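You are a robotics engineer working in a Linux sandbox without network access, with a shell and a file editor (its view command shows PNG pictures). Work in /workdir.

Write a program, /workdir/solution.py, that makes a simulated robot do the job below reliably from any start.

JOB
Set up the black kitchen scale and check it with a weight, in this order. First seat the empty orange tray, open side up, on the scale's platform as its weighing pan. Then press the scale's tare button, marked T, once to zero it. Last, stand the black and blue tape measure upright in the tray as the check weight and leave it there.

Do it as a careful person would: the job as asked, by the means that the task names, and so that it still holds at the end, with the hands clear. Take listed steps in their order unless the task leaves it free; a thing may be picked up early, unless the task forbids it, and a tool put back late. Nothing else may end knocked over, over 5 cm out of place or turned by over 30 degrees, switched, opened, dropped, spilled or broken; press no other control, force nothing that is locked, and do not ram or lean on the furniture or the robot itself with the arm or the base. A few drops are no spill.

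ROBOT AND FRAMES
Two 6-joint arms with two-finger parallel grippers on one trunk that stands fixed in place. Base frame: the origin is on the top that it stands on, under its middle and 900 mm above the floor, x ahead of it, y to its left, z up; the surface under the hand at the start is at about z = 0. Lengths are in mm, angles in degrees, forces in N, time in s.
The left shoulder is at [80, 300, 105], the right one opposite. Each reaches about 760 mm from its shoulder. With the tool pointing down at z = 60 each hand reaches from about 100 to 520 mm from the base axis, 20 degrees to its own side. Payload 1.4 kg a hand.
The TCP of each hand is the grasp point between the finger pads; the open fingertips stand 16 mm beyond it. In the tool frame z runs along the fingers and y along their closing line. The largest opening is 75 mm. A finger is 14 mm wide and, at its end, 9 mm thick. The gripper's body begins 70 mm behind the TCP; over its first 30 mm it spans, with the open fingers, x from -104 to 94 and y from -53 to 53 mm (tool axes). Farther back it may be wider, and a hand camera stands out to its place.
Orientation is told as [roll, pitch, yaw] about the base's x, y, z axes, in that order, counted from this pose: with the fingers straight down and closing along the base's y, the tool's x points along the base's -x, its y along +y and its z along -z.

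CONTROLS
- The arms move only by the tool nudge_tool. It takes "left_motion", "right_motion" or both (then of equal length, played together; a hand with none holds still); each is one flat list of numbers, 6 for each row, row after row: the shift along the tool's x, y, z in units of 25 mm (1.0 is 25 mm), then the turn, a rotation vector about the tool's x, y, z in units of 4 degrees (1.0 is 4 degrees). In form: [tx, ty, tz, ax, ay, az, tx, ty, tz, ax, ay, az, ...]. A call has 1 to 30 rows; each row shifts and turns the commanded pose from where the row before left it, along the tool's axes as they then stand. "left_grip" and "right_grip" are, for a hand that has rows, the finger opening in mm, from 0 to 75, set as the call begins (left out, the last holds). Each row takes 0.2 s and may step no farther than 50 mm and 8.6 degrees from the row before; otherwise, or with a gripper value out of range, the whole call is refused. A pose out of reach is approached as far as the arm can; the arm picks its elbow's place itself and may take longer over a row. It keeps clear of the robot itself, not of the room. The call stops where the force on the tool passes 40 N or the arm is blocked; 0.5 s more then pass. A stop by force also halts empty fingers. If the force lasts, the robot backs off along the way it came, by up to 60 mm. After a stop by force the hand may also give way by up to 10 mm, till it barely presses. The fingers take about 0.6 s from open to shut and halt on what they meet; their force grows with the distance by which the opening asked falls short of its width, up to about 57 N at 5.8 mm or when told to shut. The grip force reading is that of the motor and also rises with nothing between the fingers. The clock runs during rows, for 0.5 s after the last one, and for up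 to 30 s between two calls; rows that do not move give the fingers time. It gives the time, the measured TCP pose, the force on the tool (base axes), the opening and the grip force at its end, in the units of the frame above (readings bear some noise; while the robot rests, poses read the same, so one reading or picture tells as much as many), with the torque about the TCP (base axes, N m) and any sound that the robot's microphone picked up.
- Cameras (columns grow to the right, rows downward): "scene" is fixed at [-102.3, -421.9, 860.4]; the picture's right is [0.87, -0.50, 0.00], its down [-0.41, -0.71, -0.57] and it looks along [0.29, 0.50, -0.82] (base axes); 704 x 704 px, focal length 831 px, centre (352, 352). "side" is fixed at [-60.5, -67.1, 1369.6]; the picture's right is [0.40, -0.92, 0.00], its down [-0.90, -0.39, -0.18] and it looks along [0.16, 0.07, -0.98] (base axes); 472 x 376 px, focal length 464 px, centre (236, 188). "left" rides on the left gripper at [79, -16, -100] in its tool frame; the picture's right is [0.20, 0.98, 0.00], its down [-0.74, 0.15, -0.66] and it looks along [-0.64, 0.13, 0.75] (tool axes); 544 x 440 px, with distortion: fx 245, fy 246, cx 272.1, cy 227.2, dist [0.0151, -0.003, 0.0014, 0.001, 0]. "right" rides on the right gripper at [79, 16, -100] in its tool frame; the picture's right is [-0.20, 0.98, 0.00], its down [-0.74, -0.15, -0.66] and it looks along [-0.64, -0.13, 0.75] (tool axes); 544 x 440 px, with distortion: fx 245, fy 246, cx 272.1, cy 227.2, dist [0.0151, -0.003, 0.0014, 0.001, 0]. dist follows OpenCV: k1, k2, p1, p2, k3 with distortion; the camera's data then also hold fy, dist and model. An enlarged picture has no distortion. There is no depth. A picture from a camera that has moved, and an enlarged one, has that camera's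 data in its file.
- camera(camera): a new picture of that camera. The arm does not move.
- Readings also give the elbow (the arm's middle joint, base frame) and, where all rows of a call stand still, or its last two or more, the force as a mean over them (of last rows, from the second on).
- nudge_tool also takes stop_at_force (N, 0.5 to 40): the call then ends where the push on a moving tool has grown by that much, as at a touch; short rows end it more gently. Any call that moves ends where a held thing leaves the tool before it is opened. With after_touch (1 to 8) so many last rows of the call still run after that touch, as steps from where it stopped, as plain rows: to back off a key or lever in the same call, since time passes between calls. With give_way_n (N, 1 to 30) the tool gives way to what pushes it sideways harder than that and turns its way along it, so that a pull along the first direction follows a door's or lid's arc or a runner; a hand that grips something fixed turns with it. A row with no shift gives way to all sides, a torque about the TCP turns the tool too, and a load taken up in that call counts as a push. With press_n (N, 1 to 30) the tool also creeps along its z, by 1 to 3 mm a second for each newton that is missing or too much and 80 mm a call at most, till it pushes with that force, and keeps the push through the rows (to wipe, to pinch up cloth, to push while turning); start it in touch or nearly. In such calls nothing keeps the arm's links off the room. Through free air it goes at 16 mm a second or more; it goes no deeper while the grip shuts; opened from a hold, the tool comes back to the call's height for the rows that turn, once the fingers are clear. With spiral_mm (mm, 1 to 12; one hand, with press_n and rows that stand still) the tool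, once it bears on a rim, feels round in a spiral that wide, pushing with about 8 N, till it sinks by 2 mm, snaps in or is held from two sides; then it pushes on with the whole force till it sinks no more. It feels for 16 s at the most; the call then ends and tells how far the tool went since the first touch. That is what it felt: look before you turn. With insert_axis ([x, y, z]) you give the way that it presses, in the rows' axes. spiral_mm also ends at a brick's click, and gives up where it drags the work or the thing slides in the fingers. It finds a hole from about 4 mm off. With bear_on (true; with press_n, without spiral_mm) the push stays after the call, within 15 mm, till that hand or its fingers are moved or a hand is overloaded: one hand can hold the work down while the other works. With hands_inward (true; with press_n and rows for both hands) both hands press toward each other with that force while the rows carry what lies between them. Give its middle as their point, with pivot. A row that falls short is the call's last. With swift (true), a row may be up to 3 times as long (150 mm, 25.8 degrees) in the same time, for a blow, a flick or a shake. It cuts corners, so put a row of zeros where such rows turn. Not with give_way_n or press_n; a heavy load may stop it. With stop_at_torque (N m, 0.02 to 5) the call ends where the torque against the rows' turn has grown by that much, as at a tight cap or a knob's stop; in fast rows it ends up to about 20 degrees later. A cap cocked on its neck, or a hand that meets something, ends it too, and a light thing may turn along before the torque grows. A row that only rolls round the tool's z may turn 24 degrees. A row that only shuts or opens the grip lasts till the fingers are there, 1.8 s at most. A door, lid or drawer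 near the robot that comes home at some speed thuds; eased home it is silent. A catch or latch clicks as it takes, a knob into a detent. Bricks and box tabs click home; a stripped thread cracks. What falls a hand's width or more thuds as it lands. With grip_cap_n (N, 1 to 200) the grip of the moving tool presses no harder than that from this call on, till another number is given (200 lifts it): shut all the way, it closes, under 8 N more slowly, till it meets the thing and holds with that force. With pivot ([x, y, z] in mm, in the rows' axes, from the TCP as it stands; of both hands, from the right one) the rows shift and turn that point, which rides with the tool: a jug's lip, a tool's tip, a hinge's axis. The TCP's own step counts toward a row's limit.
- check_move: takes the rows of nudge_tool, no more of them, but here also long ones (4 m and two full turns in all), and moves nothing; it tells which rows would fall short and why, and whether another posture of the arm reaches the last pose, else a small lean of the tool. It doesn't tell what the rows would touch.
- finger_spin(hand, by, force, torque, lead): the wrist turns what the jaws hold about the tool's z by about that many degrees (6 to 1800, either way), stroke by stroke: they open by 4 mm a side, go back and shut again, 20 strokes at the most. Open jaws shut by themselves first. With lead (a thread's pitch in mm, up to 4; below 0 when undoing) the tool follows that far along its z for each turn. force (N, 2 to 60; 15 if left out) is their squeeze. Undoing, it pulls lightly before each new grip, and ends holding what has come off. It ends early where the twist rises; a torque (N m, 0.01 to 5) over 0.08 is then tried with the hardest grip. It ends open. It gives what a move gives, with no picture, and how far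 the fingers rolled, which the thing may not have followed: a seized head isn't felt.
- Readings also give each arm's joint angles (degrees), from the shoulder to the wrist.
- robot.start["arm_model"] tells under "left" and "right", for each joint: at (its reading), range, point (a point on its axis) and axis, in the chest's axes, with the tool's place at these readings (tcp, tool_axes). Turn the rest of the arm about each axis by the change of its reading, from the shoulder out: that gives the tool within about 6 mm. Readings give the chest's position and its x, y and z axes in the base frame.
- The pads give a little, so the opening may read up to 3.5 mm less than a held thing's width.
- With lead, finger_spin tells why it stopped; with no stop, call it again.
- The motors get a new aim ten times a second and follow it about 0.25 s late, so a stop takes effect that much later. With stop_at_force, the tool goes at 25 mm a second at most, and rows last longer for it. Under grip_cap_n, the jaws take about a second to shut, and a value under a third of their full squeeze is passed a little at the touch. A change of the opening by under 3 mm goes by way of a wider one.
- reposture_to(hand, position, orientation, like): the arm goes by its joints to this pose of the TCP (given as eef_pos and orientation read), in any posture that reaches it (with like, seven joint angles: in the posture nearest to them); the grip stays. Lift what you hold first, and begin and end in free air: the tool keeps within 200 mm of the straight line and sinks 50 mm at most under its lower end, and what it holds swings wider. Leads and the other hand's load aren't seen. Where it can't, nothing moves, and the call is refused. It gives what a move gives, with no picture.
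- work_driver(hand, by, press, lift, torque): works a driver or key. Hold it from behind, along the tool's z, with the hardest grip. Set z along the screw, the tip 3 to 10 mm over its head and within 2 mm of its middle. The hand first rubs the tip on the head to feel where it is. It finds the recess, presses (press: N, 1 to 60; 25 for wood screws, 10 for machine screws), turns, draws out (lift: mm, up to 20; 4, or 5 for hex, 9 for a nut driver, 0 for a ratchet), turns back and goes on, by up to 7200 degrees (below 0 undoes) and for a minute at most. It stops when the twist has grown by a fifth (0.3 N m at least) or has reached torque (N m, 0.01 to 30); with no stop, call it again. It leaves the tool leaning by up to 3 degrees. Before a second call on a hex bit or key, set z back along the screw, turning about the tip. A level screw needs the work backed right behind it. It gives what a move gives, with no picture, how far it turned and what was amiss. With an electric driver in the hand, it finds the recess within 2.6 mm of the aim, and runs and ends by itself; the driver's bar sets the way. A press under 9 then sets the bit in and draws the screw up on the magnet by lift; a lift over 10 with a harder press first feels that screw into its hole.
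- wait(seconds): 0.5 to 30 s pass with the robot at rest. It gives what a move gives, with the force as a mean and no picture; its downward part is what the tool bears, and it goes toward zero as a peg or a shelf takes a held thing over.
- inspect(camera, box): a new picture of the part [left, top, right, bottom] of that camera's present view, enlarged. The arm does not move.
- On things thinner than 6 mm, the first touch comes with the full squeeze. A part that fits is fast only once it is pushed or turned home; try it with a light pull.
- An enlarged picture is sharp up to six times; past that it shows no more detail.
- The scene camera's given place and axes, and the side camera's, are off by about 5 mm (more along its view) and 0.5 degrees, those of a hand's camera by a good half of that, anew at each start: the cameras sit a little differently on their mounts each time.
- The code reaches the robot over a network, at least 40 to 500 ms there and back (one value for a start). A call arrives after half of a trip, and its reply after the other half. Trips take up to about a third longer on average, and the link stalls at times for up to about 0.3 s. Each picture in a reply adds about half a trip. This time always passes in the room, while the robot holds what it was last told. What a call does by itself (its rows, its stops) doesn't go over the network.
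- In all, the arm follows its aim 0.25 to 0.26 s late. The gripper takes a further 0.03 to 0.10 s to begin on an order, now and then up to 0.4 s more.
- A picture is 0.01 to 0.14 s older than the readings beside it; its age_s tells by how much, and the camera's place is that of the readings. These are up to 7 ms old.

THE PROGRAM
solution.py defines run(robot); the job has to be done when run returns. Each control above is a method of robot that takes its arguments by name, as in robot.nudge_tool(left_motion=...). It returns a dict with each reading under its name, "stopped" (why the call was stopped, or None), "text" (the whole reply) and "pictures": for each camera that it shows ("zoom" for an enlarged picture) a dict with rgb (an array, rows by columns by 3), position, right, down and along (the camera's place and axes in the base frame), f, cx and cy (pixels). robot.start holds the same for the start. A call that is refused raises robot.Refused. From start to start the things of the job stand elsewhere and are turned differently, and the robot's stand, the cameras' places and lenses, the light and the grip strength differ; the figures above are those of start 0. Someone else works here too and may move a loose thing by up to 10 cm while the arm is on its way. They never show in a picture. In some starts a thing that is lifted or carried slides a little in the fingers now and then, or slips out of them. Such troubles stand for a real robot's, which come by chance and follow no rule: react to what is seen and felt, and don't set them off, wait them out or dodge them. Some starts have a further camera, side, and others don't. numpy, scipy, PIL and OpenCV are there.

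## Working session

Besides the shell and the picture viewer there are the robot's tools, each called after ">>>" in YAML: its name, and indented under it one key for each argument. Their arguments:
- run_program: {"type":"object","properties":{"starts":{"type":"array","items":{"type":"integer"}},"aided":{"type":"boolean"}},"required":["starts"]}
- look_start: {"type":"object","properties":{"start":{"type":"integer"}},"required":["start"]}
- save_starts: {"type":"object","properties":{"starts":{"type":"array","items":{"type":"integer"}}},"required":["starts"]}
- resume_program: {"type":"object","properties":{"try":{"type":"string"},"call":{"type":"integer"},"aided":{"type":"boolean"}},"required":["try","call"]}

Start 0 reads:
time_s: 0.0
left_eef_pos: [399.0, 297.4, 125.2]
left_orientation: [-0.2, -0.3, 0.3]
left_contact_force: [-0.3, -1.1, -0.2]
left_ft_torque: [0.02, 0.03, -0.01]
left_finger_gap: 74.8
left_gripper_force: 0.1
left_joint angles: [0.2, 24.6, 0.0, 74.4, 80.6, 89.8, 0.5]
left_elbow: [187.9, 297.2, 344.4]
right_eef_pos: [389.0, -219.3, 130.8]
right_orientation: [0.4, -0.2, 0.3]
right_contact_force: [-0.3, -0.6, -0.2]
right_ft_torque: [0.03, 0.0, 0.0]
right_finger_gap: 75.2
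right_gripper_force: 0.0
right_joint angles: [12.1, 24.5, 0.0, 73.3, 81.9, 89.7, 11.8]
right_elbow: [183.8, -274.3, 346.4]
chest position: [0.1, -0.0, 105.2]
chest axes: [[1.0, 0.0, 0.0], [0.0, 1.0, 0.0], [0.0, 0.0, 1.0]]
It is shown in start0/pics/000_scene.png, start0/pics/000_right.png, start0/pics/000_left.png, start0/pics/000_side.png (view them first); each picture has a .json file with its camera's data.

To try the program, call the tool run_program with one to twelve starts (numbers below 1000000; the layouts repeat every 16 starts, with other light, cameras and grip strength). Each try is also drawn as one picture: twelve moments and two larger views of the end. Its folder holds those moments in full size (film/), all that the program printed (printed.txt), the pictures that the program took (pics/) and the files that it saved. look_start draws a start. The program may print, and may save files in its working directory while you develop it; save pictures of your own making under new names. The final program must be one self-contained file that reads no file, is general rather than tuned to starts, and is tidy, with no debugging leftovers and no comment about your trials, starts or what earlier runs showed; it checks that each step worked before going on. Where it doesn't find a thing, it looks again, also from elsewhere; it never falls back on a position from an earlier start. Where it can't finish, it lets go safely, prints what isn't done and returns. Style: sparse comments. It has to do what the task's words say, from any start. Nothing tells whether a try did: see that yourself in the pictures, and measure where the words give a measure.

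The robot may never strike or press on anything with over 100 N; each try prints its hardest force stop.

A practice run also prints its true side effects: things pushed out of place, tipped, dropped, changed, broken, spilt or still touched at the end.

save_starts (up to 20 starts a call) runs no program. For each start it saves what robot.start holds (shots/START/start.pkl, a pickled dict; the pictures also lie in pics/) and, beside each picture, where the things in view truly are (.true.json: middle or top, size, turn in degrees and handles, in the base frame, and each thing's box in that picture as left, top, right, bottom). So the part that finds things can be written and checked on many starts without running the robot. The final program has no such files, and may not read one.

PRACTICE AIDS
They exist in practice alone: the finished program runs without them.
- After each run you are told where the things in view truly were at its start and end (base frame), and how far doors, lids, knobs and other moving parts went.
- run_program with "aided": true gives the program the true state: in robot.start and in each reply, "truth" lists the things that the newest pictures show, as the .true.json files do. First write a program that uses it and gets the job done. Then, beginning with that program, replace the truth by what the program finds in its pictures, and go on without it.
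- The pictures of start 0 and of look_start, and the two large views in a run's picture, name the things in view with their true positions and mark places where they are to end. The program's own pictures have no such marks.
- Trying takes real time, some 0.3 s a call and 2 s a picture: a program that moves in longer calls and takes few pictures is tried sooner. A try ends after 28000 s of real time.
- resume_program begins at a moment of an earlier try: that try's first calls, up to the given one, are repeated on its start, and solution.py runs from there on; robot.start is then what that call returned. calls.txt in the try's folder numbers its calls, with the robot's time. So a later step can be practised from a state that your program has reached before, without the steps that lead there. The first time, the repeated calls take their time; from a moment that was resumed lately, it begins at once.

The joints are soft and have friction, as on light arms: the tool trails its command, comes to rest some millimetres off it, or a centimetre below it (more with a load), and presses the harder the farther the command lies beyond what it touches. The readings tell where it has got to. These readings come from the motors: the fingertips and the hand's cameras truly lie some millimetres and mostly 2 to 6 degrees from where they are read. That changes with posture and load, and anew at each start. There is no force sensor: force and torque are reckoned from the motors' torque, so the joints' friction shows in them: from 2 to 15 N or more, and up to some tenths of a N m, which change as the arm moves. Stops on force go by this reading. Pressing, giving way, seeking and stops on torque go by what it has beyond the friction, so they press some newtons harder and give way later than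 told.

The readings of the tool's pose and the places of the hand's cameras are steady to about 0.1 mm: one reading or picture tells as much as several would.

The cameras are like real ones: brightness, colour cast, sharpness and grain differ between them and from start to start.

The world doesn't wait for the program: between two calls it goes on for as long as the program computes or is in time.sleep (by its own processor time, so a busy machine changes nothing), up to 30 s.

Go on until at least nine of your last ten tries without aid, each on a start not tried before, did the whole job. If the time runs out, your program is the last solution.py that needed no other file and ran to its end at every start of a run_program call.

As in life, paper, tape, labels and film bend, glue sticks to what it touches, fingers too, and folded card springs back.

```bash
cd /workdir; ls -laR . | head -50; cat start0/pics/*.json; nproc; python3 -V; python3 -c "import cv2, scipy, numpy; print(cv2.__version__, scipy.__version__, numpy.__version__)"
```

```text
.:
total 16
drwxr-xr-x  4 agent agent 4096 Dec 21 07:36 .
drwxr-xr-x 22 root  root  4096 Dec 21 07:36 ..
drwxr-xr-x  2 agent agent 4096 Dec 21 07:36 pics
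drwxr-xr-x  3 agent agent 4096 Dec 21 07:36 start0

./pics:
total 8
drwxr-xr-x 2 agent agent 4096 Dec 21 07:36 .
drwxr-xr-x 4 agent agent 4096 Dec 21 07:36 ..

./start0:
total 12
drwxr-xr-x 3 agent agent 4096 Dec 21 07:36 .
drwxr-xr-x 4 agent agent 4096 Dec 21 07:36 ..
drwxr-xr-x 2 agent agent 4096 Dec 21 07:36 pics

./start0/pics:
total 1924
drwxr-xr-x 2 agent agent   4096 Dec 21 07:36 .
drwxr-xr-x 3 agent agent   4096 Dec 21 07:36 ..
-rw-r--r-- 1 agent agent    272 Jan  1  1970 000_left.json
-rw-r--r-- 1 agent agent 319405 Jan  1  1970 000_left.png
-rw-r--r-- 1 agent agent    273 Jan  1  1970 000_right.json
-rw-r--r-- 1 agent agent 307509 Jan  1  1970 000_right.png
-rw-r--r-- 1 agent agent    196 Jan  1  1970 000_scene.json
-rw-r--r-- 1 agent agent 951314 Jan  1  1970 000_scene.png
-rw-r--r-- 1 agent agent    194 Jan  1  1970 000_side.json
-rw-r--r-- 1 agent agent 356719 Jan  1  1970 000_side.png
{"position": [319.8, 280.8, 224.1], "right": [-0.2074, 0.9782, -0.0059], "down": [0.7355, 0.1599, 0.6585], "along": [0.6451, 0.1323, -0.7526], "f": 245.0, "cx": 272.1, "cy": 227.2, "fy": 246.0, "dist": [0.0151, -0.003, 0.0014, 0.001, 0], "model": "radial", "age_s": 0.025}{"position": [310.3, -203.8, 231.0], "right": [0.1968, 0.9805, 0.0062], "down": [0.7378, -0.1522, 0.6577], "along": [0.6458, -0.1248, -0.7533], "f": 245.0, "cx": 272.1, "cy": 227.2, "fy": 246.0, "dist": [0.0151, -0.003, 0.0014, 0.001, 0], "model": "radial", "age_s": 0.035}{"position": [-102.3, -421.9, 860.4], "right": [0.8658, -0.5004, 0.0], "down": [-0.4098, -0.709, -0.5739], "along": [0.2872, 0.4969, -0.8189], "f": 830.9, "cx": 352.0, "cy": 352.0, "age_s": 0.093}{"position": [-60.5, -67.1, 1369.6], "right": [0.396, -0.9182, 0.0], "down": [-0.9035, -0.3897, -0.1781], "along": [0.1636, 0.0706, -0.984], "f": 463.7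, "cx": 236.0, "cy": 188.0, "age_s": 0.098}2
Python 3.13.15
4.12.0 1.16.1 2.3.5
```

View /workdir/start0/pics/000_scene.png

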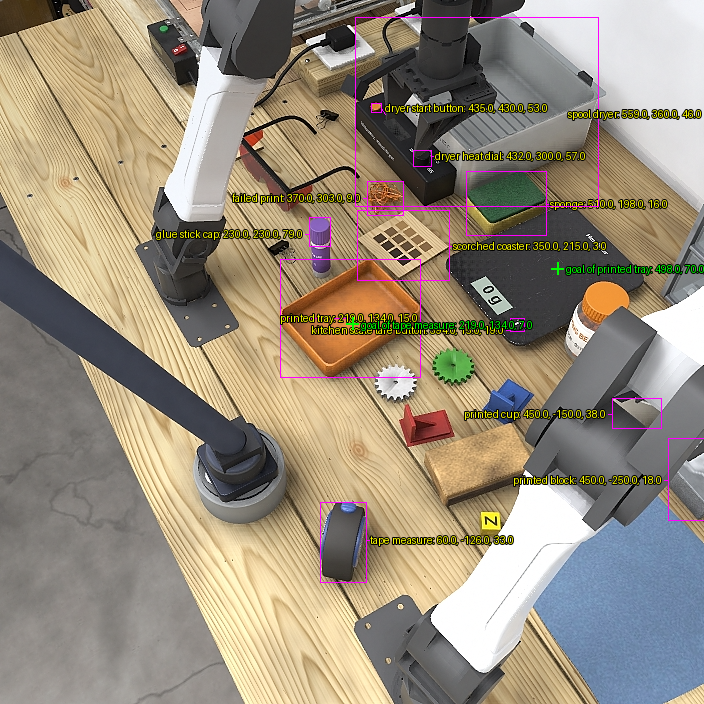

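View /workdir/start0/pics/000_right.png

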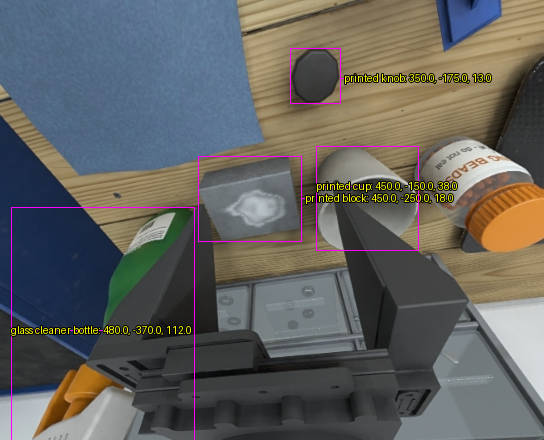

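View /workdir/start0/pics/000_left.png

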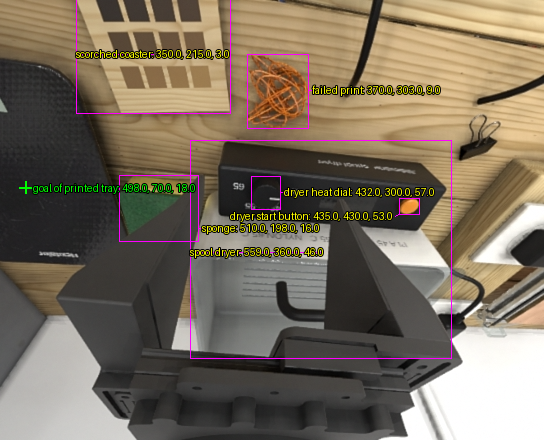

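View /workdir/start0/pics/000_side.png

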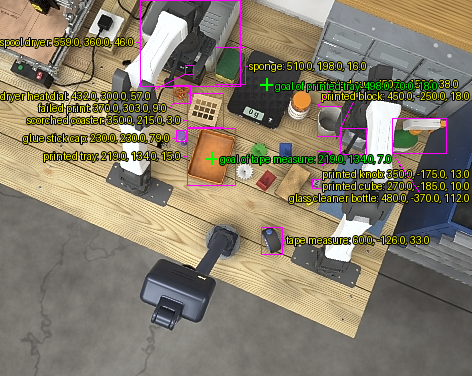

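>>> save_starts:
  starts: [0,1,2,3,4,5,6,7,8,9,10,11,12,13,14,15]

```text
shots/0: start.pkl, pics/000_scene.true.json, pics/000_right.true.json, pics/000_left.true.json, pics/000_side.true.json
shots/1: start.pkl, pics/000_scene.true.json, pics/000_right.true.json, pics/000_left.true.json, pics/000_side.true.json
shots/2: start.pkl, pics/000_scene.true.json, pics/000_right.true.json, pics/000_left.true.json, pics/000_side.true.json
shots/3: start.pkl, pics/000_scene.true.json, pics/000_right.true.json, pics/000_left.true.json, pics/000_side.true.json
shots/4: start.pkl, pics/000_scene.true.json, pics/000_right.true.json, pics/000_left.true.json, pics/000_side.true.json
shots/5: start.pkl, pics/000_scene.true.json, pics/000_right.true.json, pics/000_left.true.json, pics/000_side.true.json
shots/6: start.pkl, pics/000_scene.true.json, pics/000_right.true.json, pics/000_left.true.json, pics/000_side.true.json
shots/7: start.pkl, pics/000_scene.true.json, pics/000_right.true.json, pics/000_left.true.json, pics/000_side.true.json
shots/8: start.pkl, pics/000_scene.true.json, pics/000_right.true.json, pics/000_left.true.json, pics/000_side.true.json
shots/9: start.pkl, pics/000_scene.true.json, pics/000_right.true.json, pics/000_left.true.json, pics/000_side.true.json
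shots/10: start.pkl, pics/000_scene.true.json, pics/000_right.true.json, pics/000_left.true.json, pics/000_side.true.json
shots/11: start.pkl, pics/000_scene.true.json, pics/000_right.true.json, pics/000_left.true.json, pics/000_side.true.json
shots/12: start.pkl, pics/000_scene.true.json, pics/000_right.true.json, pics/000_left.true.json, pics/000_side.true.json
shots/13: start.pkl, pics/000_scene.true.json, pics/000_right.true.json, pics/000_left.true.json, pics/000_side.true.json
shots/14: start.pkl, pics/000_scene.true.json, pics/000_right.true.json, pics/000_left.true.json, pics/000_side.true.json
shots/15: start.pkl, pics/000_scene.true.json, pics/000_right.true.json, pics/000_left.true.json, pics/000_side.true.json
```

```bash
cd /workdir; ls shots/0 shots/0/pics; cat shots/0/pics/000_scene.true.json; echo; python3 -c "
import pickle
s=pickle.load(open('shots/0/start.pkl','rb'))
for k,v in s.items():
    if k=='pictures':
        for c,p in v.items(): print(c,{a:(b if a!='rgb' else b.shape) for a,b in p.items()})
    else: print(k,repr(v))
"
```

```text
shots/0:
pics
start.pkl

shots/0/pics:
000_left.json
000_left.png
000_left.true.json
000_right.json
000_right.png
000_right.true.json
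000_scene.json
000_scene.png
000_scene.true.json
000_side.json
000_side.png
000_side.true.json
{"time_s": 0.0, "things": [{"name": "printed tray", "centre": [219.0, 134.0, 15.0], "size": [150.0, 110.0, 30.0], "yaw": 7.0, "tilt": 0, "foot_top_z": [0.0, 30.0], "box": [280, 259, 420, 377]}, {"name": "kitchen scale pan", "top": [498.0, 70.0, 18.0], "size": [146.0, 140.0], "yaw": -90.0}, {"name": "kitchen scale tare button", "centre": [394.0, 15.0, 19.0], "handles": [[394.0, 15.0, 21.0]], "moves": "slides", "axis": [0.0, 0.0, -1.0], "now": -0.0, "shut_open": [0.0, 2.0], "box": [510, 318, 524, 331]}, {"name": "tape measure", "centre": [60.0, -126.0, 33.0], "size": [72.0, 32.0, 67.0], "yaw": 47.0, "tilt": 1, "foot_top_z": [0.0, 67.0], "box": [320, 502, 366, 582]}, {"name": "dryer heat dial", "centre": [432.0, 300.0, 57.0], "handles": [[432.0, 300.0, 58.0]], "moves": "turns", "axis": [0.0, 0.0, -1.0], "pivot": [432.0, 300.0, 50.0], "now": 0.0, "shut_open": [0.0, 180.0], "box": [413, 150, 431, 166]}, {"name": "failed print", "centre": [370.0, 303.0, 9.0], "size": [47.0, 47.0, 19.0], "yaw": -90.0, "tilt": 1, "foot_top_z": [-1.0, 20.0], "box": [367, 181, 403, 215]}, {"name": "printed knob", "centre": [350.0, -175.0, 13.0], "size": [36.0, 36.0, 26.0], "yaw": 132.0, "tilt": 0, "foot_top_z": [0.0, 26.0]}, {"name": "printed block", "centre": [450.0, -250.0, 18.0], "size": [90.0, 70.0, 35.0], "yaw": -90.0, "tilt": 0, "foot_top_z": [0.0, 35.0], "box": [668, 438, 704, 520]}, {"name": "printed cup", "centre": [450.0, -150.0, 38.0], "size": [80.0, 78.0, 75.0], "yaw": -90.0, "tilt": 0, "foot_top_z": [0.0, 75.0], "box": [612, 398, 661, 428]}, {"name": "scorched coaster", "centre": [350.0, 215.0, 3.0], "size": [90.0, 90.0, 6.0], "yaw": -82.0, "tilt": 0, "foot_top_z": [0.0, 6.0], "box": [357, 210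, 449, 280]}, {"name": "dryer start button", "centre": [435.0, 430.0, 53.0], "handles": [[435.0, 430.0, 55.0]], "moves": "slides", "axis": [0.0, 0.0, -1.0], "now": -0.0, "shut_open": [0.0, 2.0], "box": [371, 103, 381, 112]}, {"name": "printed cube", "centre": [270.0, -185.0, 10.0], "size": [20.0, 20.0, 20.0], "yaw": 95.0, "tilt": 0, "foot_top_z": [0.0, 20.0]}, {"name": "glass cleaner bottle", "centre": [480.0, -370.0, 112.0], "size": [99.0, 52.0, 225.0], "yaw": 110.0, "tilt": 0, "foot_top_z": [0.0, 225.0]}, {"name": "sponge", "centre": [510.0, 198.0, 16.0], "corners": [[556.0, 226.0, 3.0], [466.0, 229.0, 3.0], [464.0, 170.0, 3.0], [554.0, 166.0, 17.0]], "top_z": 32.0, "box": [466, 171, 546, 235]}, {"name": "glue stick cap", "centre": [230.0, 230.0, 79.0], "size": [26.0, 26.0, 26.0], "yaw": -90.0, "tilt": 0, "foot_top_z": [66.0, 92.0], "box": [309, 217, 330, 246]}, {"name": "spool dryer", "centre": [559.0, 360.0, 46.0], "size": [236.0, 288.0, 92.0], "yaw": -90.0, "tilt": 0, "foot_top_z": [0.0, 92.0], "box": [355, 17, 598, 206]}]}
stopped None
text 'time_s: 0.0\nleft_eef_pos: [399.0, 297.4, 125.2]\nleft_orientation: [-0.2, -0.3, 0.3]\nleft_contact_force: [-0.3, -1.1, -0.2]\nleft_ft_torque: [0.02, 0.03, -0.01]\nleft_finger_gap: 74.8\nleft_gripper_force: 0.1\nleft_joint angles: [0.2, 24.6, 0.0, 74.4, 80.6, 89.8, 0.5]\nleft_elbow: [187.9, 297.2, 344.4]\nright_eef_pos: [389.0, -219.3, 130.8]\nright_orientation: [0.4, -0.2, 0.3]\nright_contact_force: [-0.3, -0.6, -0.2]\nright_ft_torque: [0.03, 0.0, 0.0]\nright_finger_gap: 75.2\nright_gripper_force: 0.0\nright_joint angles: [12.1, 24.5, 0.0, 73.3, 81.9, 89.7, 11.8]\nright_elbow: [183.8, -274.3, 346.4]\nchest position: [0.1, -0.0, 105.2]\nchest axes: [[1.0, 0.0, 0.0], [0.0, 1.0, 0.0], [0.0, 0.0, 1.0]]'
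time_s 0.0
left_eef_pos [399.0, 297.4, 125.2]
left_orientation [-0.2, -0.3, 0.3]
left_contact_force [-0.3, -1.1, -0.2]
left_ft_torque [0.02, 0.03, -0.01]
left_finger_gap 74.8
left_gripper_force 0.1
left_joint angles [0.2, 24.6, 0.0, 74.4, 80.6, 89.8, 0.5]
left_elbow [187.9, 297.2, 344.4]
right_eef_pos [389.0, -219.3, 130.8]
right_orientation [0.4, -0.2, 0.3]
right_contact_force [-0.3, -0.6, -0.2]
right_ft_torque [0.03, 0.0, 0.0]
right_finger_gap 75.2
right_gripper_force 0.0
right_joint angles [12.1, 24.5, 0.0, 73.3, 81.9, 89.7, 11.8]
right_elbow [183.8, -274.3, 346.4]
chest position [0.1, -0.0, 105.2]
chest axes [[1.0, 0.0, 0.0], [0.0, 1.0, 0.0], [0.0, 0.0, 1.0]]
scene {'position': array([-102.3, -421.9,  860.4]), 'right': array([ 0.8658, -0.5004,  0.    ]), 'down': array([-0.4098, -0.709 , -0.5739]), 'along': array([ 0.2872,  0.4969, -0.8189]), 'f': 830.9, 'cx': 352.0, 'cy': 352.0, 'age_s': 0.093, 'rgb': (704, 704, 3)}
right {'position': array([ 310.3, -203.8,  231. ]), 'right': array([0.1968, 0.9805, 0.0062]), 'down': array([ 0.7378, -0.1522,  0.6577]), 'along': array([ 0.6458, -0.1248, -0.7533]), 'f': 245.0, 'cx': 272.1, 'cy': 227.2, 'fy': 246.0, 'dist': array([ 0.0151, -0.003 ,  0.0014,  0.001 ,  0.    ]), 'model': 'radial', 'age_s': 0.035, 'rgb': (440, 544, 3)}
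left {'position': array([319.8, 280.8, 224.1]), 'right': array([-0.2074,  0.9782, -0.0059]), 'down': array([0.7355, 0.1599, 0.6585]), 'along': array([ 0.6451,  0.1323, -0.7526]), 'f': 245.0, 'cx': 272.1, 'cy': 227.2, 'fy': 246.0, 'dist': array([ 0.0151, -0.003 ,  0.0014,  0.001 ,  0.    ]), 'model': 'radial', 'age_s': 0.025, 'rgb': (440, 544, 3)}
side {'position': array([ -60.5,  -67.1, 1369.6]), 'right': array([ 0.396 , -0.9182,  0.    ]), 'down': array([-0.9035, -0.3897, -0.1781]), 'along': array([ 0.1636,  0.0706, -0.984 ]), 'f': 463.7, 'cx': 236.0, 'cy': 188.0, 'age_s': 0.098, 'rgb': (376, 472, 3)}
arm_model {'left': {'at': [0.24, 24.65, 0.0, 74.39, 80.65, 89.75, 0.5], 'range': [[-148.0, 173.0], [-88.0, 118.0], [0.0, 0.0], [2.0, 175.0], [-88.0, 88.0], [2.0, 178.0], [-118.0, 118.0]], 'point': [[60.0, 300.0, -40.9], [80.0, 299.9, 0.0], [80.0, 299.9, 0.0], [190.1, 299.4, 240.0], [441.5, 298.4, 260.7], [481.4, 298.3, 186.9], [442.1, 298.3, 151.4]], 'axis': [[0.0, 0.0, -1.0], [0.0041, 1.0, 0.0], [0.0, 0.0, 0.0], [0.0041, 1.0, 0.0], [0.0041, 1.0, 0.0], [1.0, -0.0041, 0.0054], [-0.0054, 0.0043, 1.0]], 'slides': [False, False, False, False, False, False, False], 'tcp': [398.8, 297.5, 20.2], 'tool_axes': [[-1.0, -0.0046, -0.0054], [-0.0046, 1.0, -0.0044], [0.0054, -0.0043, -1.0]]}, 'right': {'at': [12.11, 24.51, 0.0, 73.31, 81.86, 89.67, 11.77], 'range': [[-148.0, 173.0], [-88.0, 118.0], [0.0, 0.0], [2.0, 175.0], [-88.0, 88.0], [2.0, 178.0], [-118.0, 118.0]], 'point': [[60.0, -300.0, -40.9], [79.5, -295.8, 0.0], [79.5, -295.8, 0.0], [186.6, -272.8, 240.3], [431.9, -220.2, 266.4], [470.9, -211.8, 192.6], [432.5, -219.9, 157.1]], 'axis': [[0.0, 0.0, 1.0], [-0.2098, 0.9778, 0.0], [0.0, 0.0, 0.0], [-0.2098, 0.9778, 0.0], [-0.2098, 0.9778, 0.0], [-0.9777, -0.2098, -0.0056], [0.0043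, 0.0068, -1.0]], 'slides': [False, False, False, False, False, False, False], 'tcp': [389.0, -219.3, 25.9], 'tool_axes': [[-1.0, -0.0059, -0.0044], [-0.0059, 1.0, 0.0067], [0.0043, 0.0068, -1.0]]}}
```

```bash
cd /workdir; python3 -c "
import json,pickle
for i in range(16):
    s=pickle.load(open(f'shots/{i}/start.pkl','rb'))
    print(i, list(s['pictures']), s['pictures']['scene']['position'], s['pictures']['scene']['f'], s['left_eef_pos'], s['right_eef_pos'])
    seen={}
    for c in ['scene','side','left','right']:
        t=json.load(open(f'shots/{i}/pics/000_{c}.true.json'))
        t = t if isinstance(t,list) else t.get('things',t)
        for o in t:
            if any(k in o['name'] for k in ['tray','tape','scale']) and o['name'] not in seen:
                seen[o['name']]=1
                print('   ',c,o)
"
```

```text
0 ['scene', 'right', 'left', 'side'] [-102.3 -421.9  860.4] 830.9 [399.0, 297.4, 125.2] [389.0, -219.3, 130.8]
    scene {'name': 'printed tray', 'centre': [219.0, 134.0, 15.0], 'size': [150.0, 110.0, 30.0], 'yaw': 7.0, 'tilt': 0, 'foot_top_z': [0.0, 30.0], 'box': [280, 259, 420, 377]}
    scene {'name': 'kitchen scale pan', 'top': [498.0, 70.0, 18.0], 'size': [146.0, 140.0], 'yaw': -90.0}
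    scene {'name': 'kitchen scale tare button', 'centre': [394.0, 15.0, 19.0], 'handles': [[394.0, 15.0, 21.0]], 'moves': 'slides', 'axis': [0.0, 0.0, -1.0], 'now': -0.0, 'shut_open': [0.0, 2.0], 'box': [510, 318, 524, 331]}
    scene {'name': 'tape measure', 'centre': [60.0, -126.0, 33.0], 'size': [72.0, 32.0, 67.0], 'yaw': 47.0, 'tilt': 1, 'foot_top_z': [0.0, 67.0], 'box': [320, 502, 366, 582]}
1 ['scene', 'right', 'left', 'side'] [-274.1 -535.8  626.1] 675.7 [399.0, 297.5, 131.7] [397.7, -297.2, 131.0]
    scene {'name': 'printed tray', 'centre': [240.0, 59.0, 15.0], 'size': [150.0, 110.0, 30.0], 'yaw': 0.0, 'tilt': 0, 'foot_top_z': [0.0, 30.0], 'box': [279, 365, 400, 452]}
    scene {'name': 'kitchen scale pan', 'top': [498.0, 20.0, 18.0], 'size': [146.0, 140.0], 'yaw': -90.0}
    scene {'name': 'kitchen scale tare button', 'centre': [394.0, -35.0, 19.0], 'handles': [[394.0, -35.0, 21.0]], 'moves': 'slides', 'axis': [0.0, 0.0, -1.0], 'now': -0.0, 'shut_open': [0.0, 2.0], 'box': [452, 387, 465, 395]}
    scene {'name': 'tape measure', 'centre': [82.0, -82.0, 33.0], 'size': [72.0, 32.0, 67.0], 'yaw': -35.0, 'tilt': 1, 'foot_top_z': [0.0, 67.0], 'box': [288, 474, 350, 534]}
2 ['scene', 'right', 'left', 'side'] [-90.8 396.  845.4] 760.2 [399.0, 297.5, 124.5] [398.7, -297.5, 130.8]
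    scene {'name': 'printed tray', 'centre': [240.0, 59.0, 15.0], 'size': [150.0, 110.0, 30.0], 'yaw': 0.0, 'tilt': 0, 'foot_top_z': [0.0, 30.0], 'box': [202, 391, 348, 518]}
    scene {'name': 'kitchen scale pan', 'top': [498.0, 20.0, 18.0], 'size': [146.0, 140.0], 'yaw': -90.0}
    scene {'name': 'kitchen scale tare button', 'centre': [394.0, -35.0, 19.0], 'handles': [[394.0, -35.0, 21.0]], 'moves': 'slides', 'axis': [0.0, 0.0, -1.0], 'now': -0.0, 'shut_open': [0.0, 2.0], 'box': [217, 341, 230, 353]}
    scene {'name': 'tape measure', 'centre': [102.0, 60.0, 33.0], 'size': [72.0, 32.0, 67.0], 'yaw': 151.0, 'tilt': 1, 'foot_top_z': [0.0, 67.0], 'box': [346, 468, 398, 541]}
3 ['scene', 'right', 'left', 'side'] [-324.1  600.2 1076.4] 927.9 [398.7, 297.4, 131.8] [388.0, -219.6, 131.1]
    scene {'name': 'printed tray', 'centre': [240.0, 109.0, 15.0], 'size': [150.0, 110.0, 30.0], 'yaw': 0.0, 'tilt': 0, 'foot_top_z': [0.0, 30.0], 'box': [209, 401, 334, 514]}
    scene {'name': 'kitchen scale pan', 'top': [498.0, 70.0, 18.0], 'size': [146.0, 140.0], 'yaw': -90.0}
    scene {'name': 'kitchen scale tare button', 'centre': [394.0, 15.0, 19.0], 'handles': [[394.0, 15.0, 21.0]], 'moves': 'slides', 'axis': [0.0, 0.0, -1.0], 'now': -0.0, 'shut_open': [0.0, 2.0], 'box': [233, 356, 245, 366]}
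    scene {'name': 'tape measure', 'centre': [121.0, -117.0, 33.0], 'size': [72.0, 32.0, 67.0], 'yaw': -158.0, 'tilt': 1, 'foot_top_z': [0.0, 67.0], 'box': [410, 370, 464, 421]}
4 ['scene', 'right', 'left', 'side'] [-262.5 -595.7  614.7] 706.5 [398.3, 297.3, 136.0] [388.9, -219.2, 131.1]
    scene {'name': 'printed tray', 'centre': [190.0, 109.0, 15.0], 'size': [150.0, 110.0, 30.0], 'yaw': 0.0, 'tilt': 0, 'foot_top_z': [0.0, 30.0], 'box': [273, 349, 396, 431]}
    scene {'name': 'kitchen scale pan', 'top': [448.0, 70.0, 18.0], 'size': [146.0, 140.0], 'yaw': -90.0}
    scene {'name': 'kitchen scale tare button', 'centre': [344.0, 15.0, 19.0], 'handles': [[344.0, 15.0, 21.0]], 'moves': 'slides', 'axis': [0.0, 0.0, -1.0], 'now': -0.0, 'shut_open': [0.0, 2.0], 'box': [452, 379, 464, 387]}
    scene {'name': 'tape measure', 'centre': [26.0, -139.0, 33.0], 'size': [72.0, 32.0, 67.0], 'yaw': -18.0, 'tilt': 1, 'foot_top_z': [0.0, 67.0], 'box': [297, 502, 367, 571]}
5 ['scene', 'right', 'left', 'side'] [-237.3 -607.4 1089.9] 967.1 [398.9, 297.8, 130.5] [390.0, -219.1, 130.9]
    scene {'name': 'printed tray', 'centre': [240.0, 109.0, 15.0], 'size': [150.0, 110.0, 30.0], 'yaw': 0.0, 'tilt': 0, 'foot_top_z': [0.0, 30.0], 'box': [308, 327, 434, 428]}
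    scene {'name': 'kitchen scale pan', 'top': [498.0, 70.0, 18.0], 'size': [146.0, 140.0], 'yaw': -90.0}
    scene {'name': 'kitchen scale tare button', 'centre': [394.0, 15.0, 19.0], 'handles': [[394.0, 15.0, 21.0]], 'moves': 'slides', 'axis': [0.0, 0.0, -1.0], 'now': -0.0, 'shut_open': [0.0, 2.0], 'box': [492, 369, 504, 380]}
    scene {'name': 'tape measure', 'centre': [72.0, -76.0, 33.0], 'size': [72.0, 32.0, 67.0], 'yaw': -18.0, 'tilt': 1, 'foot_top_z': [0.0, 67.0], 'box': [307, 496, 368, 551]}
6 ['scene', 'right', 'left', 'side'] [-251.4 -552.8  617.5] 753.6 [397.7, 297.0, 132.1] [387.0, -219.4, 131.3]
    scene {'name': 'printed tray', 'centre': [240.0, 109.0, 15.0], 'size': [150.0, 110.0, 30.0], 'yaw': 0.0, 'tilt': 0, 'foot_top_z': [0.0, 30.0], 'box': [273, 346, 406, 436]}
    scene {'name': 'kitchen scale pan', 'top': [498.0, 70.0, 18.0], 'size': [146.0, 140.0], 'yaw': -90.0}
    scene {'name': 'kitchen scale tare button', 'centre': [394.0, 15.0, 19.0], 'handles': [[394.0, 15.0, 21.0]], 'moves': 'slides', 'axis': [0.0, 0.0, -1.0], 'now': -0.0, 'shut_open': [0.0, 2.0], 'box': [464, 374, 478, 383]}
    scene {'name': 'tape measure', 'centre': [71.0, -109.0, 33.0], 'size': [72.0, 32.0, 67.0], 'yaw': -177.0, 'tilt': 1, 'foot_top_z': [0.0, 67.0], 'box': [299, 497, 369, 579]}
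7 ['scene', 'right', 'left', 'side'] [-857.5 -421.5  897.7] 925.0 [307.3, 297.5, 131.2] [158.5, -539.6, 131.2]
    scene {'name': 'printed tray', 'centre': [212.0, -369.0, 15.0], 'size': [150.0, 110.0, 30.0], 'yaw': -177.0, 'tilt': 0, 'foot_top_z': [0.0, 30.0], 'box': [455, 378, 518, 461]}
    scene {'name': 'kitchen scale pan', 'top': [498.0, -430.0, 18.0], 'size': [146.0, 140.0], 'yaw': -90.0}
    scene {'name': 'kitchen scale tare button', 'centre': [394.0, -485.0, 19.0], 'handles': [[394.0, -485.0, 21.0]], 'moves': 'slides', 'axis': [0.0, 0.0, -1.0], 'now': -0.0, 'shut_open': [0.0, 2.0], 'box': [558, 351, 569, 359]}
    scene {'name': 'tape measure', 'centre': [-10.0, -550.0, 33.0], 'size': [72.0, 32.0, 67.0], 'yaw': 166.0, 'tilt': 1, 'foot_top_z': [0.0, 67.0], 'box': [583, 508, 627, 579]}
8 ['scene', 'right', 'left', 'side'] [ 212.2 -478.7  825.2] 624.8 [398.8, 297.2, 132.2] [387.9, -219.6, 131.3]
    scene {'name': 'printed tray', 'centre': [240.0, 109.0, 15.0], 'size': [150.0, 110.0, 30.0], 'yaw': 0.0, 'tilt': 0, 'foot_top_z': [0.0, 30.0], 'box': [351, 303, 449, 374]}
    scene {'name': 'kitchen scale pan', 'top': [498.0, 70.0, 18.0], 'size': [146.0, 140.0], 'yaw': -90.0}
    scene {'name': 'kitchen scale tare button', 'centre': [394.0, 15.0, 19.0], 'handles': [[394.0, 15.0, 21.0]], 'moves': 'slides', 'axis': [0.0, 0.0, -1.0], 'now': -0.0, 'shut_open': [0.0, 2.0], 'box': [496, 389, 508, 398]}
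    scene {'name': 'tape measure', 'centre': [106.0, -31.0, 33.0], 'size': [72.0, 32.0, 67.0], 'yaw': -161.0, 'tilt': 1, 'foot_top_z': [0.0, 67.0], 'box': [279, 382, 328, 428]}
9 ['scene', 'right', 'left', 'side'] [-218.1  542.1 1129. ] 967.1 [398.2, 297.5, 137.0] [396.9, -297.3, 131.9]
    scene {'name': 'printed tray', 'centre': [240.0, 59.0, 15.0], 'size': [150.0, 110.0, 30.0], 'yaw': 0.0, 'tilt': 0, 'foot_top_z': [0.0, 30.0], 'box': [220, 404, 357, 525]}
    scene {'name': 'kitchen scale pan', 'top': [498.0, 20.0, 18.0], 'size': [146.0, 140.0], 'yaw': -90.0}
    scene {'name': 'kitchen scale tare button', 'centre': [394.0, -35.0, 19.0], 'handles': [[394.0, -35.0, 21.0]], 'moves': 'slides', 'axis': [0.0, 0.0, -1.0], 'now': -0.0, 'shut_open': [0.0, 2.0], 'box': [238, 354, 251, 365]}
    scene {'name': 'tape measure', 'centre': [113.0, 44.0, 33.0], 'size': [72.0, 32.0, 67.0], 'yaw': 2.0, 'tilt': 1, 'foot_top_z': [0.0, 67.0], 'box': [345, 471, 404, 532]}
10 ['scene', 'right', 'left', 'side'] [ 208.7 -484.3  858.5] 599.6 [399.5, 297.6, 115.1] [388.5, -219.3, 130.9]
    scene {'name': 'printed tray', 'centre': [240.0, 109.0, 15.0], 'size': [150.0, 110.0, 30.0], 'yaw': 0.0, 'tilt': 0, 'foot_top_z': [0.0, 30.0], 'box': [364, 297, 457, 365]}
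    scene {'name': 'kitchen scale pan', 'top': [498.0, 70.0, 18.0], 'size': [146.0, 140.0], 'yaw': -90.0}
    scene {'name': 'kitchen scale tare button', 'centre': [394.0, 15.0, 19.0], 'handles': [[394.0, 15.0, 21.0]], 'moves': 'slides', 'axis': [0.0, 0.0, -1.0], 'now': -0.0, 'shut_open': [0.0, 2.0], 'box': [499, 381, 511, 392]}
    scene {'name': 'tape measure', 'centre': [82.0, -119.0, 33.0], 'size': [72.0, 32.0, 67.0], 'yaw': 27.0, 'tilt': 1, 'foot_top_z': [0.0, 67.0], 'box': [272, 418, 321, 464]}
11 ['scene', 'right', 'left', 'side'] [ 317.4 -521.4  822.8] 642.8 [399.6, 297.4, 112.1] [306.3, -297.4, 130.8]
    scene {'name': 'printed tray', 'centre': [240.0, 159.0, 15.0], 'size': [150.0, 110.0, 30.0], 'yaw': 0.0, 'tilt': 0, 'foot_top_z': [0.0, 30.0], 'box': [358, 345, 460, 421]}
    scene {'name': 'kitchen scale pan', 'top': [498.0, 120.0, 18.0], 'size': [146.0, 140.0], 'yaw': -90.0}
    scene {'name': 'kitchen scale tare button', 'centre': [394.0, 65.0, 19.0], 'handles': [[394.0, 65.0, 21.0]], 'moves': 'slides', 'axis': [0.0, 0.0, -1.0], 'now': -0.0, 'shut_open': [0.0, 2.0], 'box': [493, 441, 505, 452]}
    scene {'name': 'tape measure', 'centre': [83.0, -7.0, 33.0], 'size': [72.0, 32.0, 67.0], 'yaw': -84.0, 'tilt': 1, 'foot_top_z': [0.0, 67.0], 'box': [268, 413, 301, 461]}
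12 ['scene', 'right', 'left', 'side'] [-331.5  383.4  750.8] 813.4 [399.5, 296.8, 118.5] [307.0, -297.4, 130.6]
    scene {'name': 'printed tray', 'centre': [240.0, 159.0, 15.0], 'size': [150.0, 110.0, 30.0], 'yaw': 0.0, 'tilt': 0, 'foot_top_z': [0.0, 30.0], 'box': [128, 387, 274, 523]}
    scene {'name': 'kitchen scale pan', 'top': [498.0, 120.0, 18.0], 'size': [146.0, 140.0], 'yaw': -90.0}
    scene {'name': 'kitchen scale tare button', 'centre': [394.0, 65.0, 19.0], 'handles': [[394.0, 65.0, 21.0]], 'moves': 'slides', 'axis': [0.0, 0.0, -1.0], 'now': -0.0, 'shut_open': [0.0, 2.0], 'box': [195, 336, 209, 347]}
    scene {'name': 'tape measure', 'centre': [25.0, 124.0, 33.0], 'size': [72.0, 32.0, 67.0], 'yaw': -41.0, 'tilt': 1, 'foot_top_z': [0.0, 67.0], 'box': [318, 516, 360, 603]}
13 ['scene', 'right', 'left', 'side'] [-155.8 -563.1 1160.3] 967.1 [398.5, 297.2, 127.7] [389.4, -218.5, 130.7]
    scene {'name': 'printed tray', 'centre': [240.0, 109.0, 15.0], 'size': [150.0, 110.0, 30.0], 'yaw': 0.0, 'tilt': 0, 'foot_top_z': [0.0, 30.0], 'box': [277, 299, 403, 404]}
    scene {'name': 'kitchen scale pan', 'top': [498.0, 70.0, 18.0], 'size': [146.0, 140.0], 'yaw': -90.0}
    scene {'name': 'kitchen scale tare button', 'centre': [394.0, 15.0, 19.0], 'handles': [[394.0, 15.0, 21.0]], 'moves': 'slides', 'axis': [0.0, 0.0, -1.0], 'now': -0.0, 'shut_open': [0.0, 2.0], 'box': [461, 344, 473, 355]}
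    scene {'name': 'tape measure', 'centre': [81.0, -111.0, 33.0], 'size': [72.0, 32.0, 67.0], 'yaw': 0.0, 'tilt': 1, 'foot_top_z': [0.0, 67.0], 'box': [292, 495, 352, 554]}
14 ['scene', 'right', 'left', 'side'] [-344.9 -497.2  638. ] 920.7 [397.2, 297.4, 132.6] [388.9, -219.1, 131.1]
    scene {'name': 'printed tray', 'centre': [190.0, 59.0, 15.0], 'size': [150.0, 110.0, 30.0], 'yaw': 0.0, 'tilt': 0, 'foot_top_z': [0.0, 30.0], 'box': [330, 370, 499, 492]}
    scene {'name': 'kitchen scale pan', 'top': [448.0, 20.0, 18.0], 'size': [146.0, 140.0], 'yaw': -90.0}
    scene {'name': 'kitchen scale tare button', 'centre': [344.0, -35.0, 19.0], 'handles': [[344.0, -35.0, 21.0]], 'moves': 'slides', 'axis': [0.0, 0.0, -1.0], 'now': -0.0, 'shut_open': [0.0, 2.0], 'box': [571, 404, 588, 416]}
    scene {'name': 'tape measure', 'centre': [17.0, -113.0, 33.0], 'size': [72.0, 32.0, 67.0], 'yaw': 73.0, 'tilt': 1, 'foot_top_z': [0.0, 67.0], 'box': [369, 548, 438, 656]}
15 ['scene', 'right', 'left', 'side'] [-292.1  605.3  618.7] 570.0 [398.9, 297.3, 125.6] [398.2, -297.9, 131.1]
    scene {'name': 'printed tray', 'centre': [240.0, 59.0, 15.0], 'size': [150.0, 110.0, 30.0], 'yaw': 0.0, 'tilt': 0, 'foot_top_z': [0.0, 30.0], 'box': [218, 406, 326, 482]}
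    scene {'name': 'kitchen scale pan', 'top': [498.0, 20.0, 18.0], 'size': [146.0, 140.0], 'yaw': -90.0}
    scene {'name': 'kitchen scale tare button', 'centre': [394.0, -35.0, 19.0], 'handles': [[394.0, -35.0, 21.0]], 'moves': 'slides', 'axis': [0.0, 0.0, -1.0], 'now': -0.0, 'shut_open': [0.0, 2.0], 'box': [239, 382, 248, 389]}
    scene {'name': 'tape measure', 'centre': [10.0, -120.0, 33.0], 'size': [72.0, 32.0, 67.0], 'yaw': -180.0, 'tilt': 1, 'foot_top_z': [0.0, 67.0], 'box': [438, 405, 470, 452]}
```

```bash
cd /workdir; mkdir -p tmp; python3 -c "
import pickle, numpy as np, cv2
for g in range(4):
    ims=[]
    for i in range(4*g,4*g+4):
        s=pickle.load(open(f'shots/{i}/start.pkl','rb'))
        im=s['pictures']['scene']['rgb'][:,:,::-1].copy()
        cv2.putText(im,str(i),(10,30),0,1,(0,0,255),2)
        ims.append(im)
    cv2.imwrite(f'tmp/scene{g}.png',np.vstack([np.hstack(ims[:2]),np.hstack(ims[2:])]))
"
```

```text
(no output)
```

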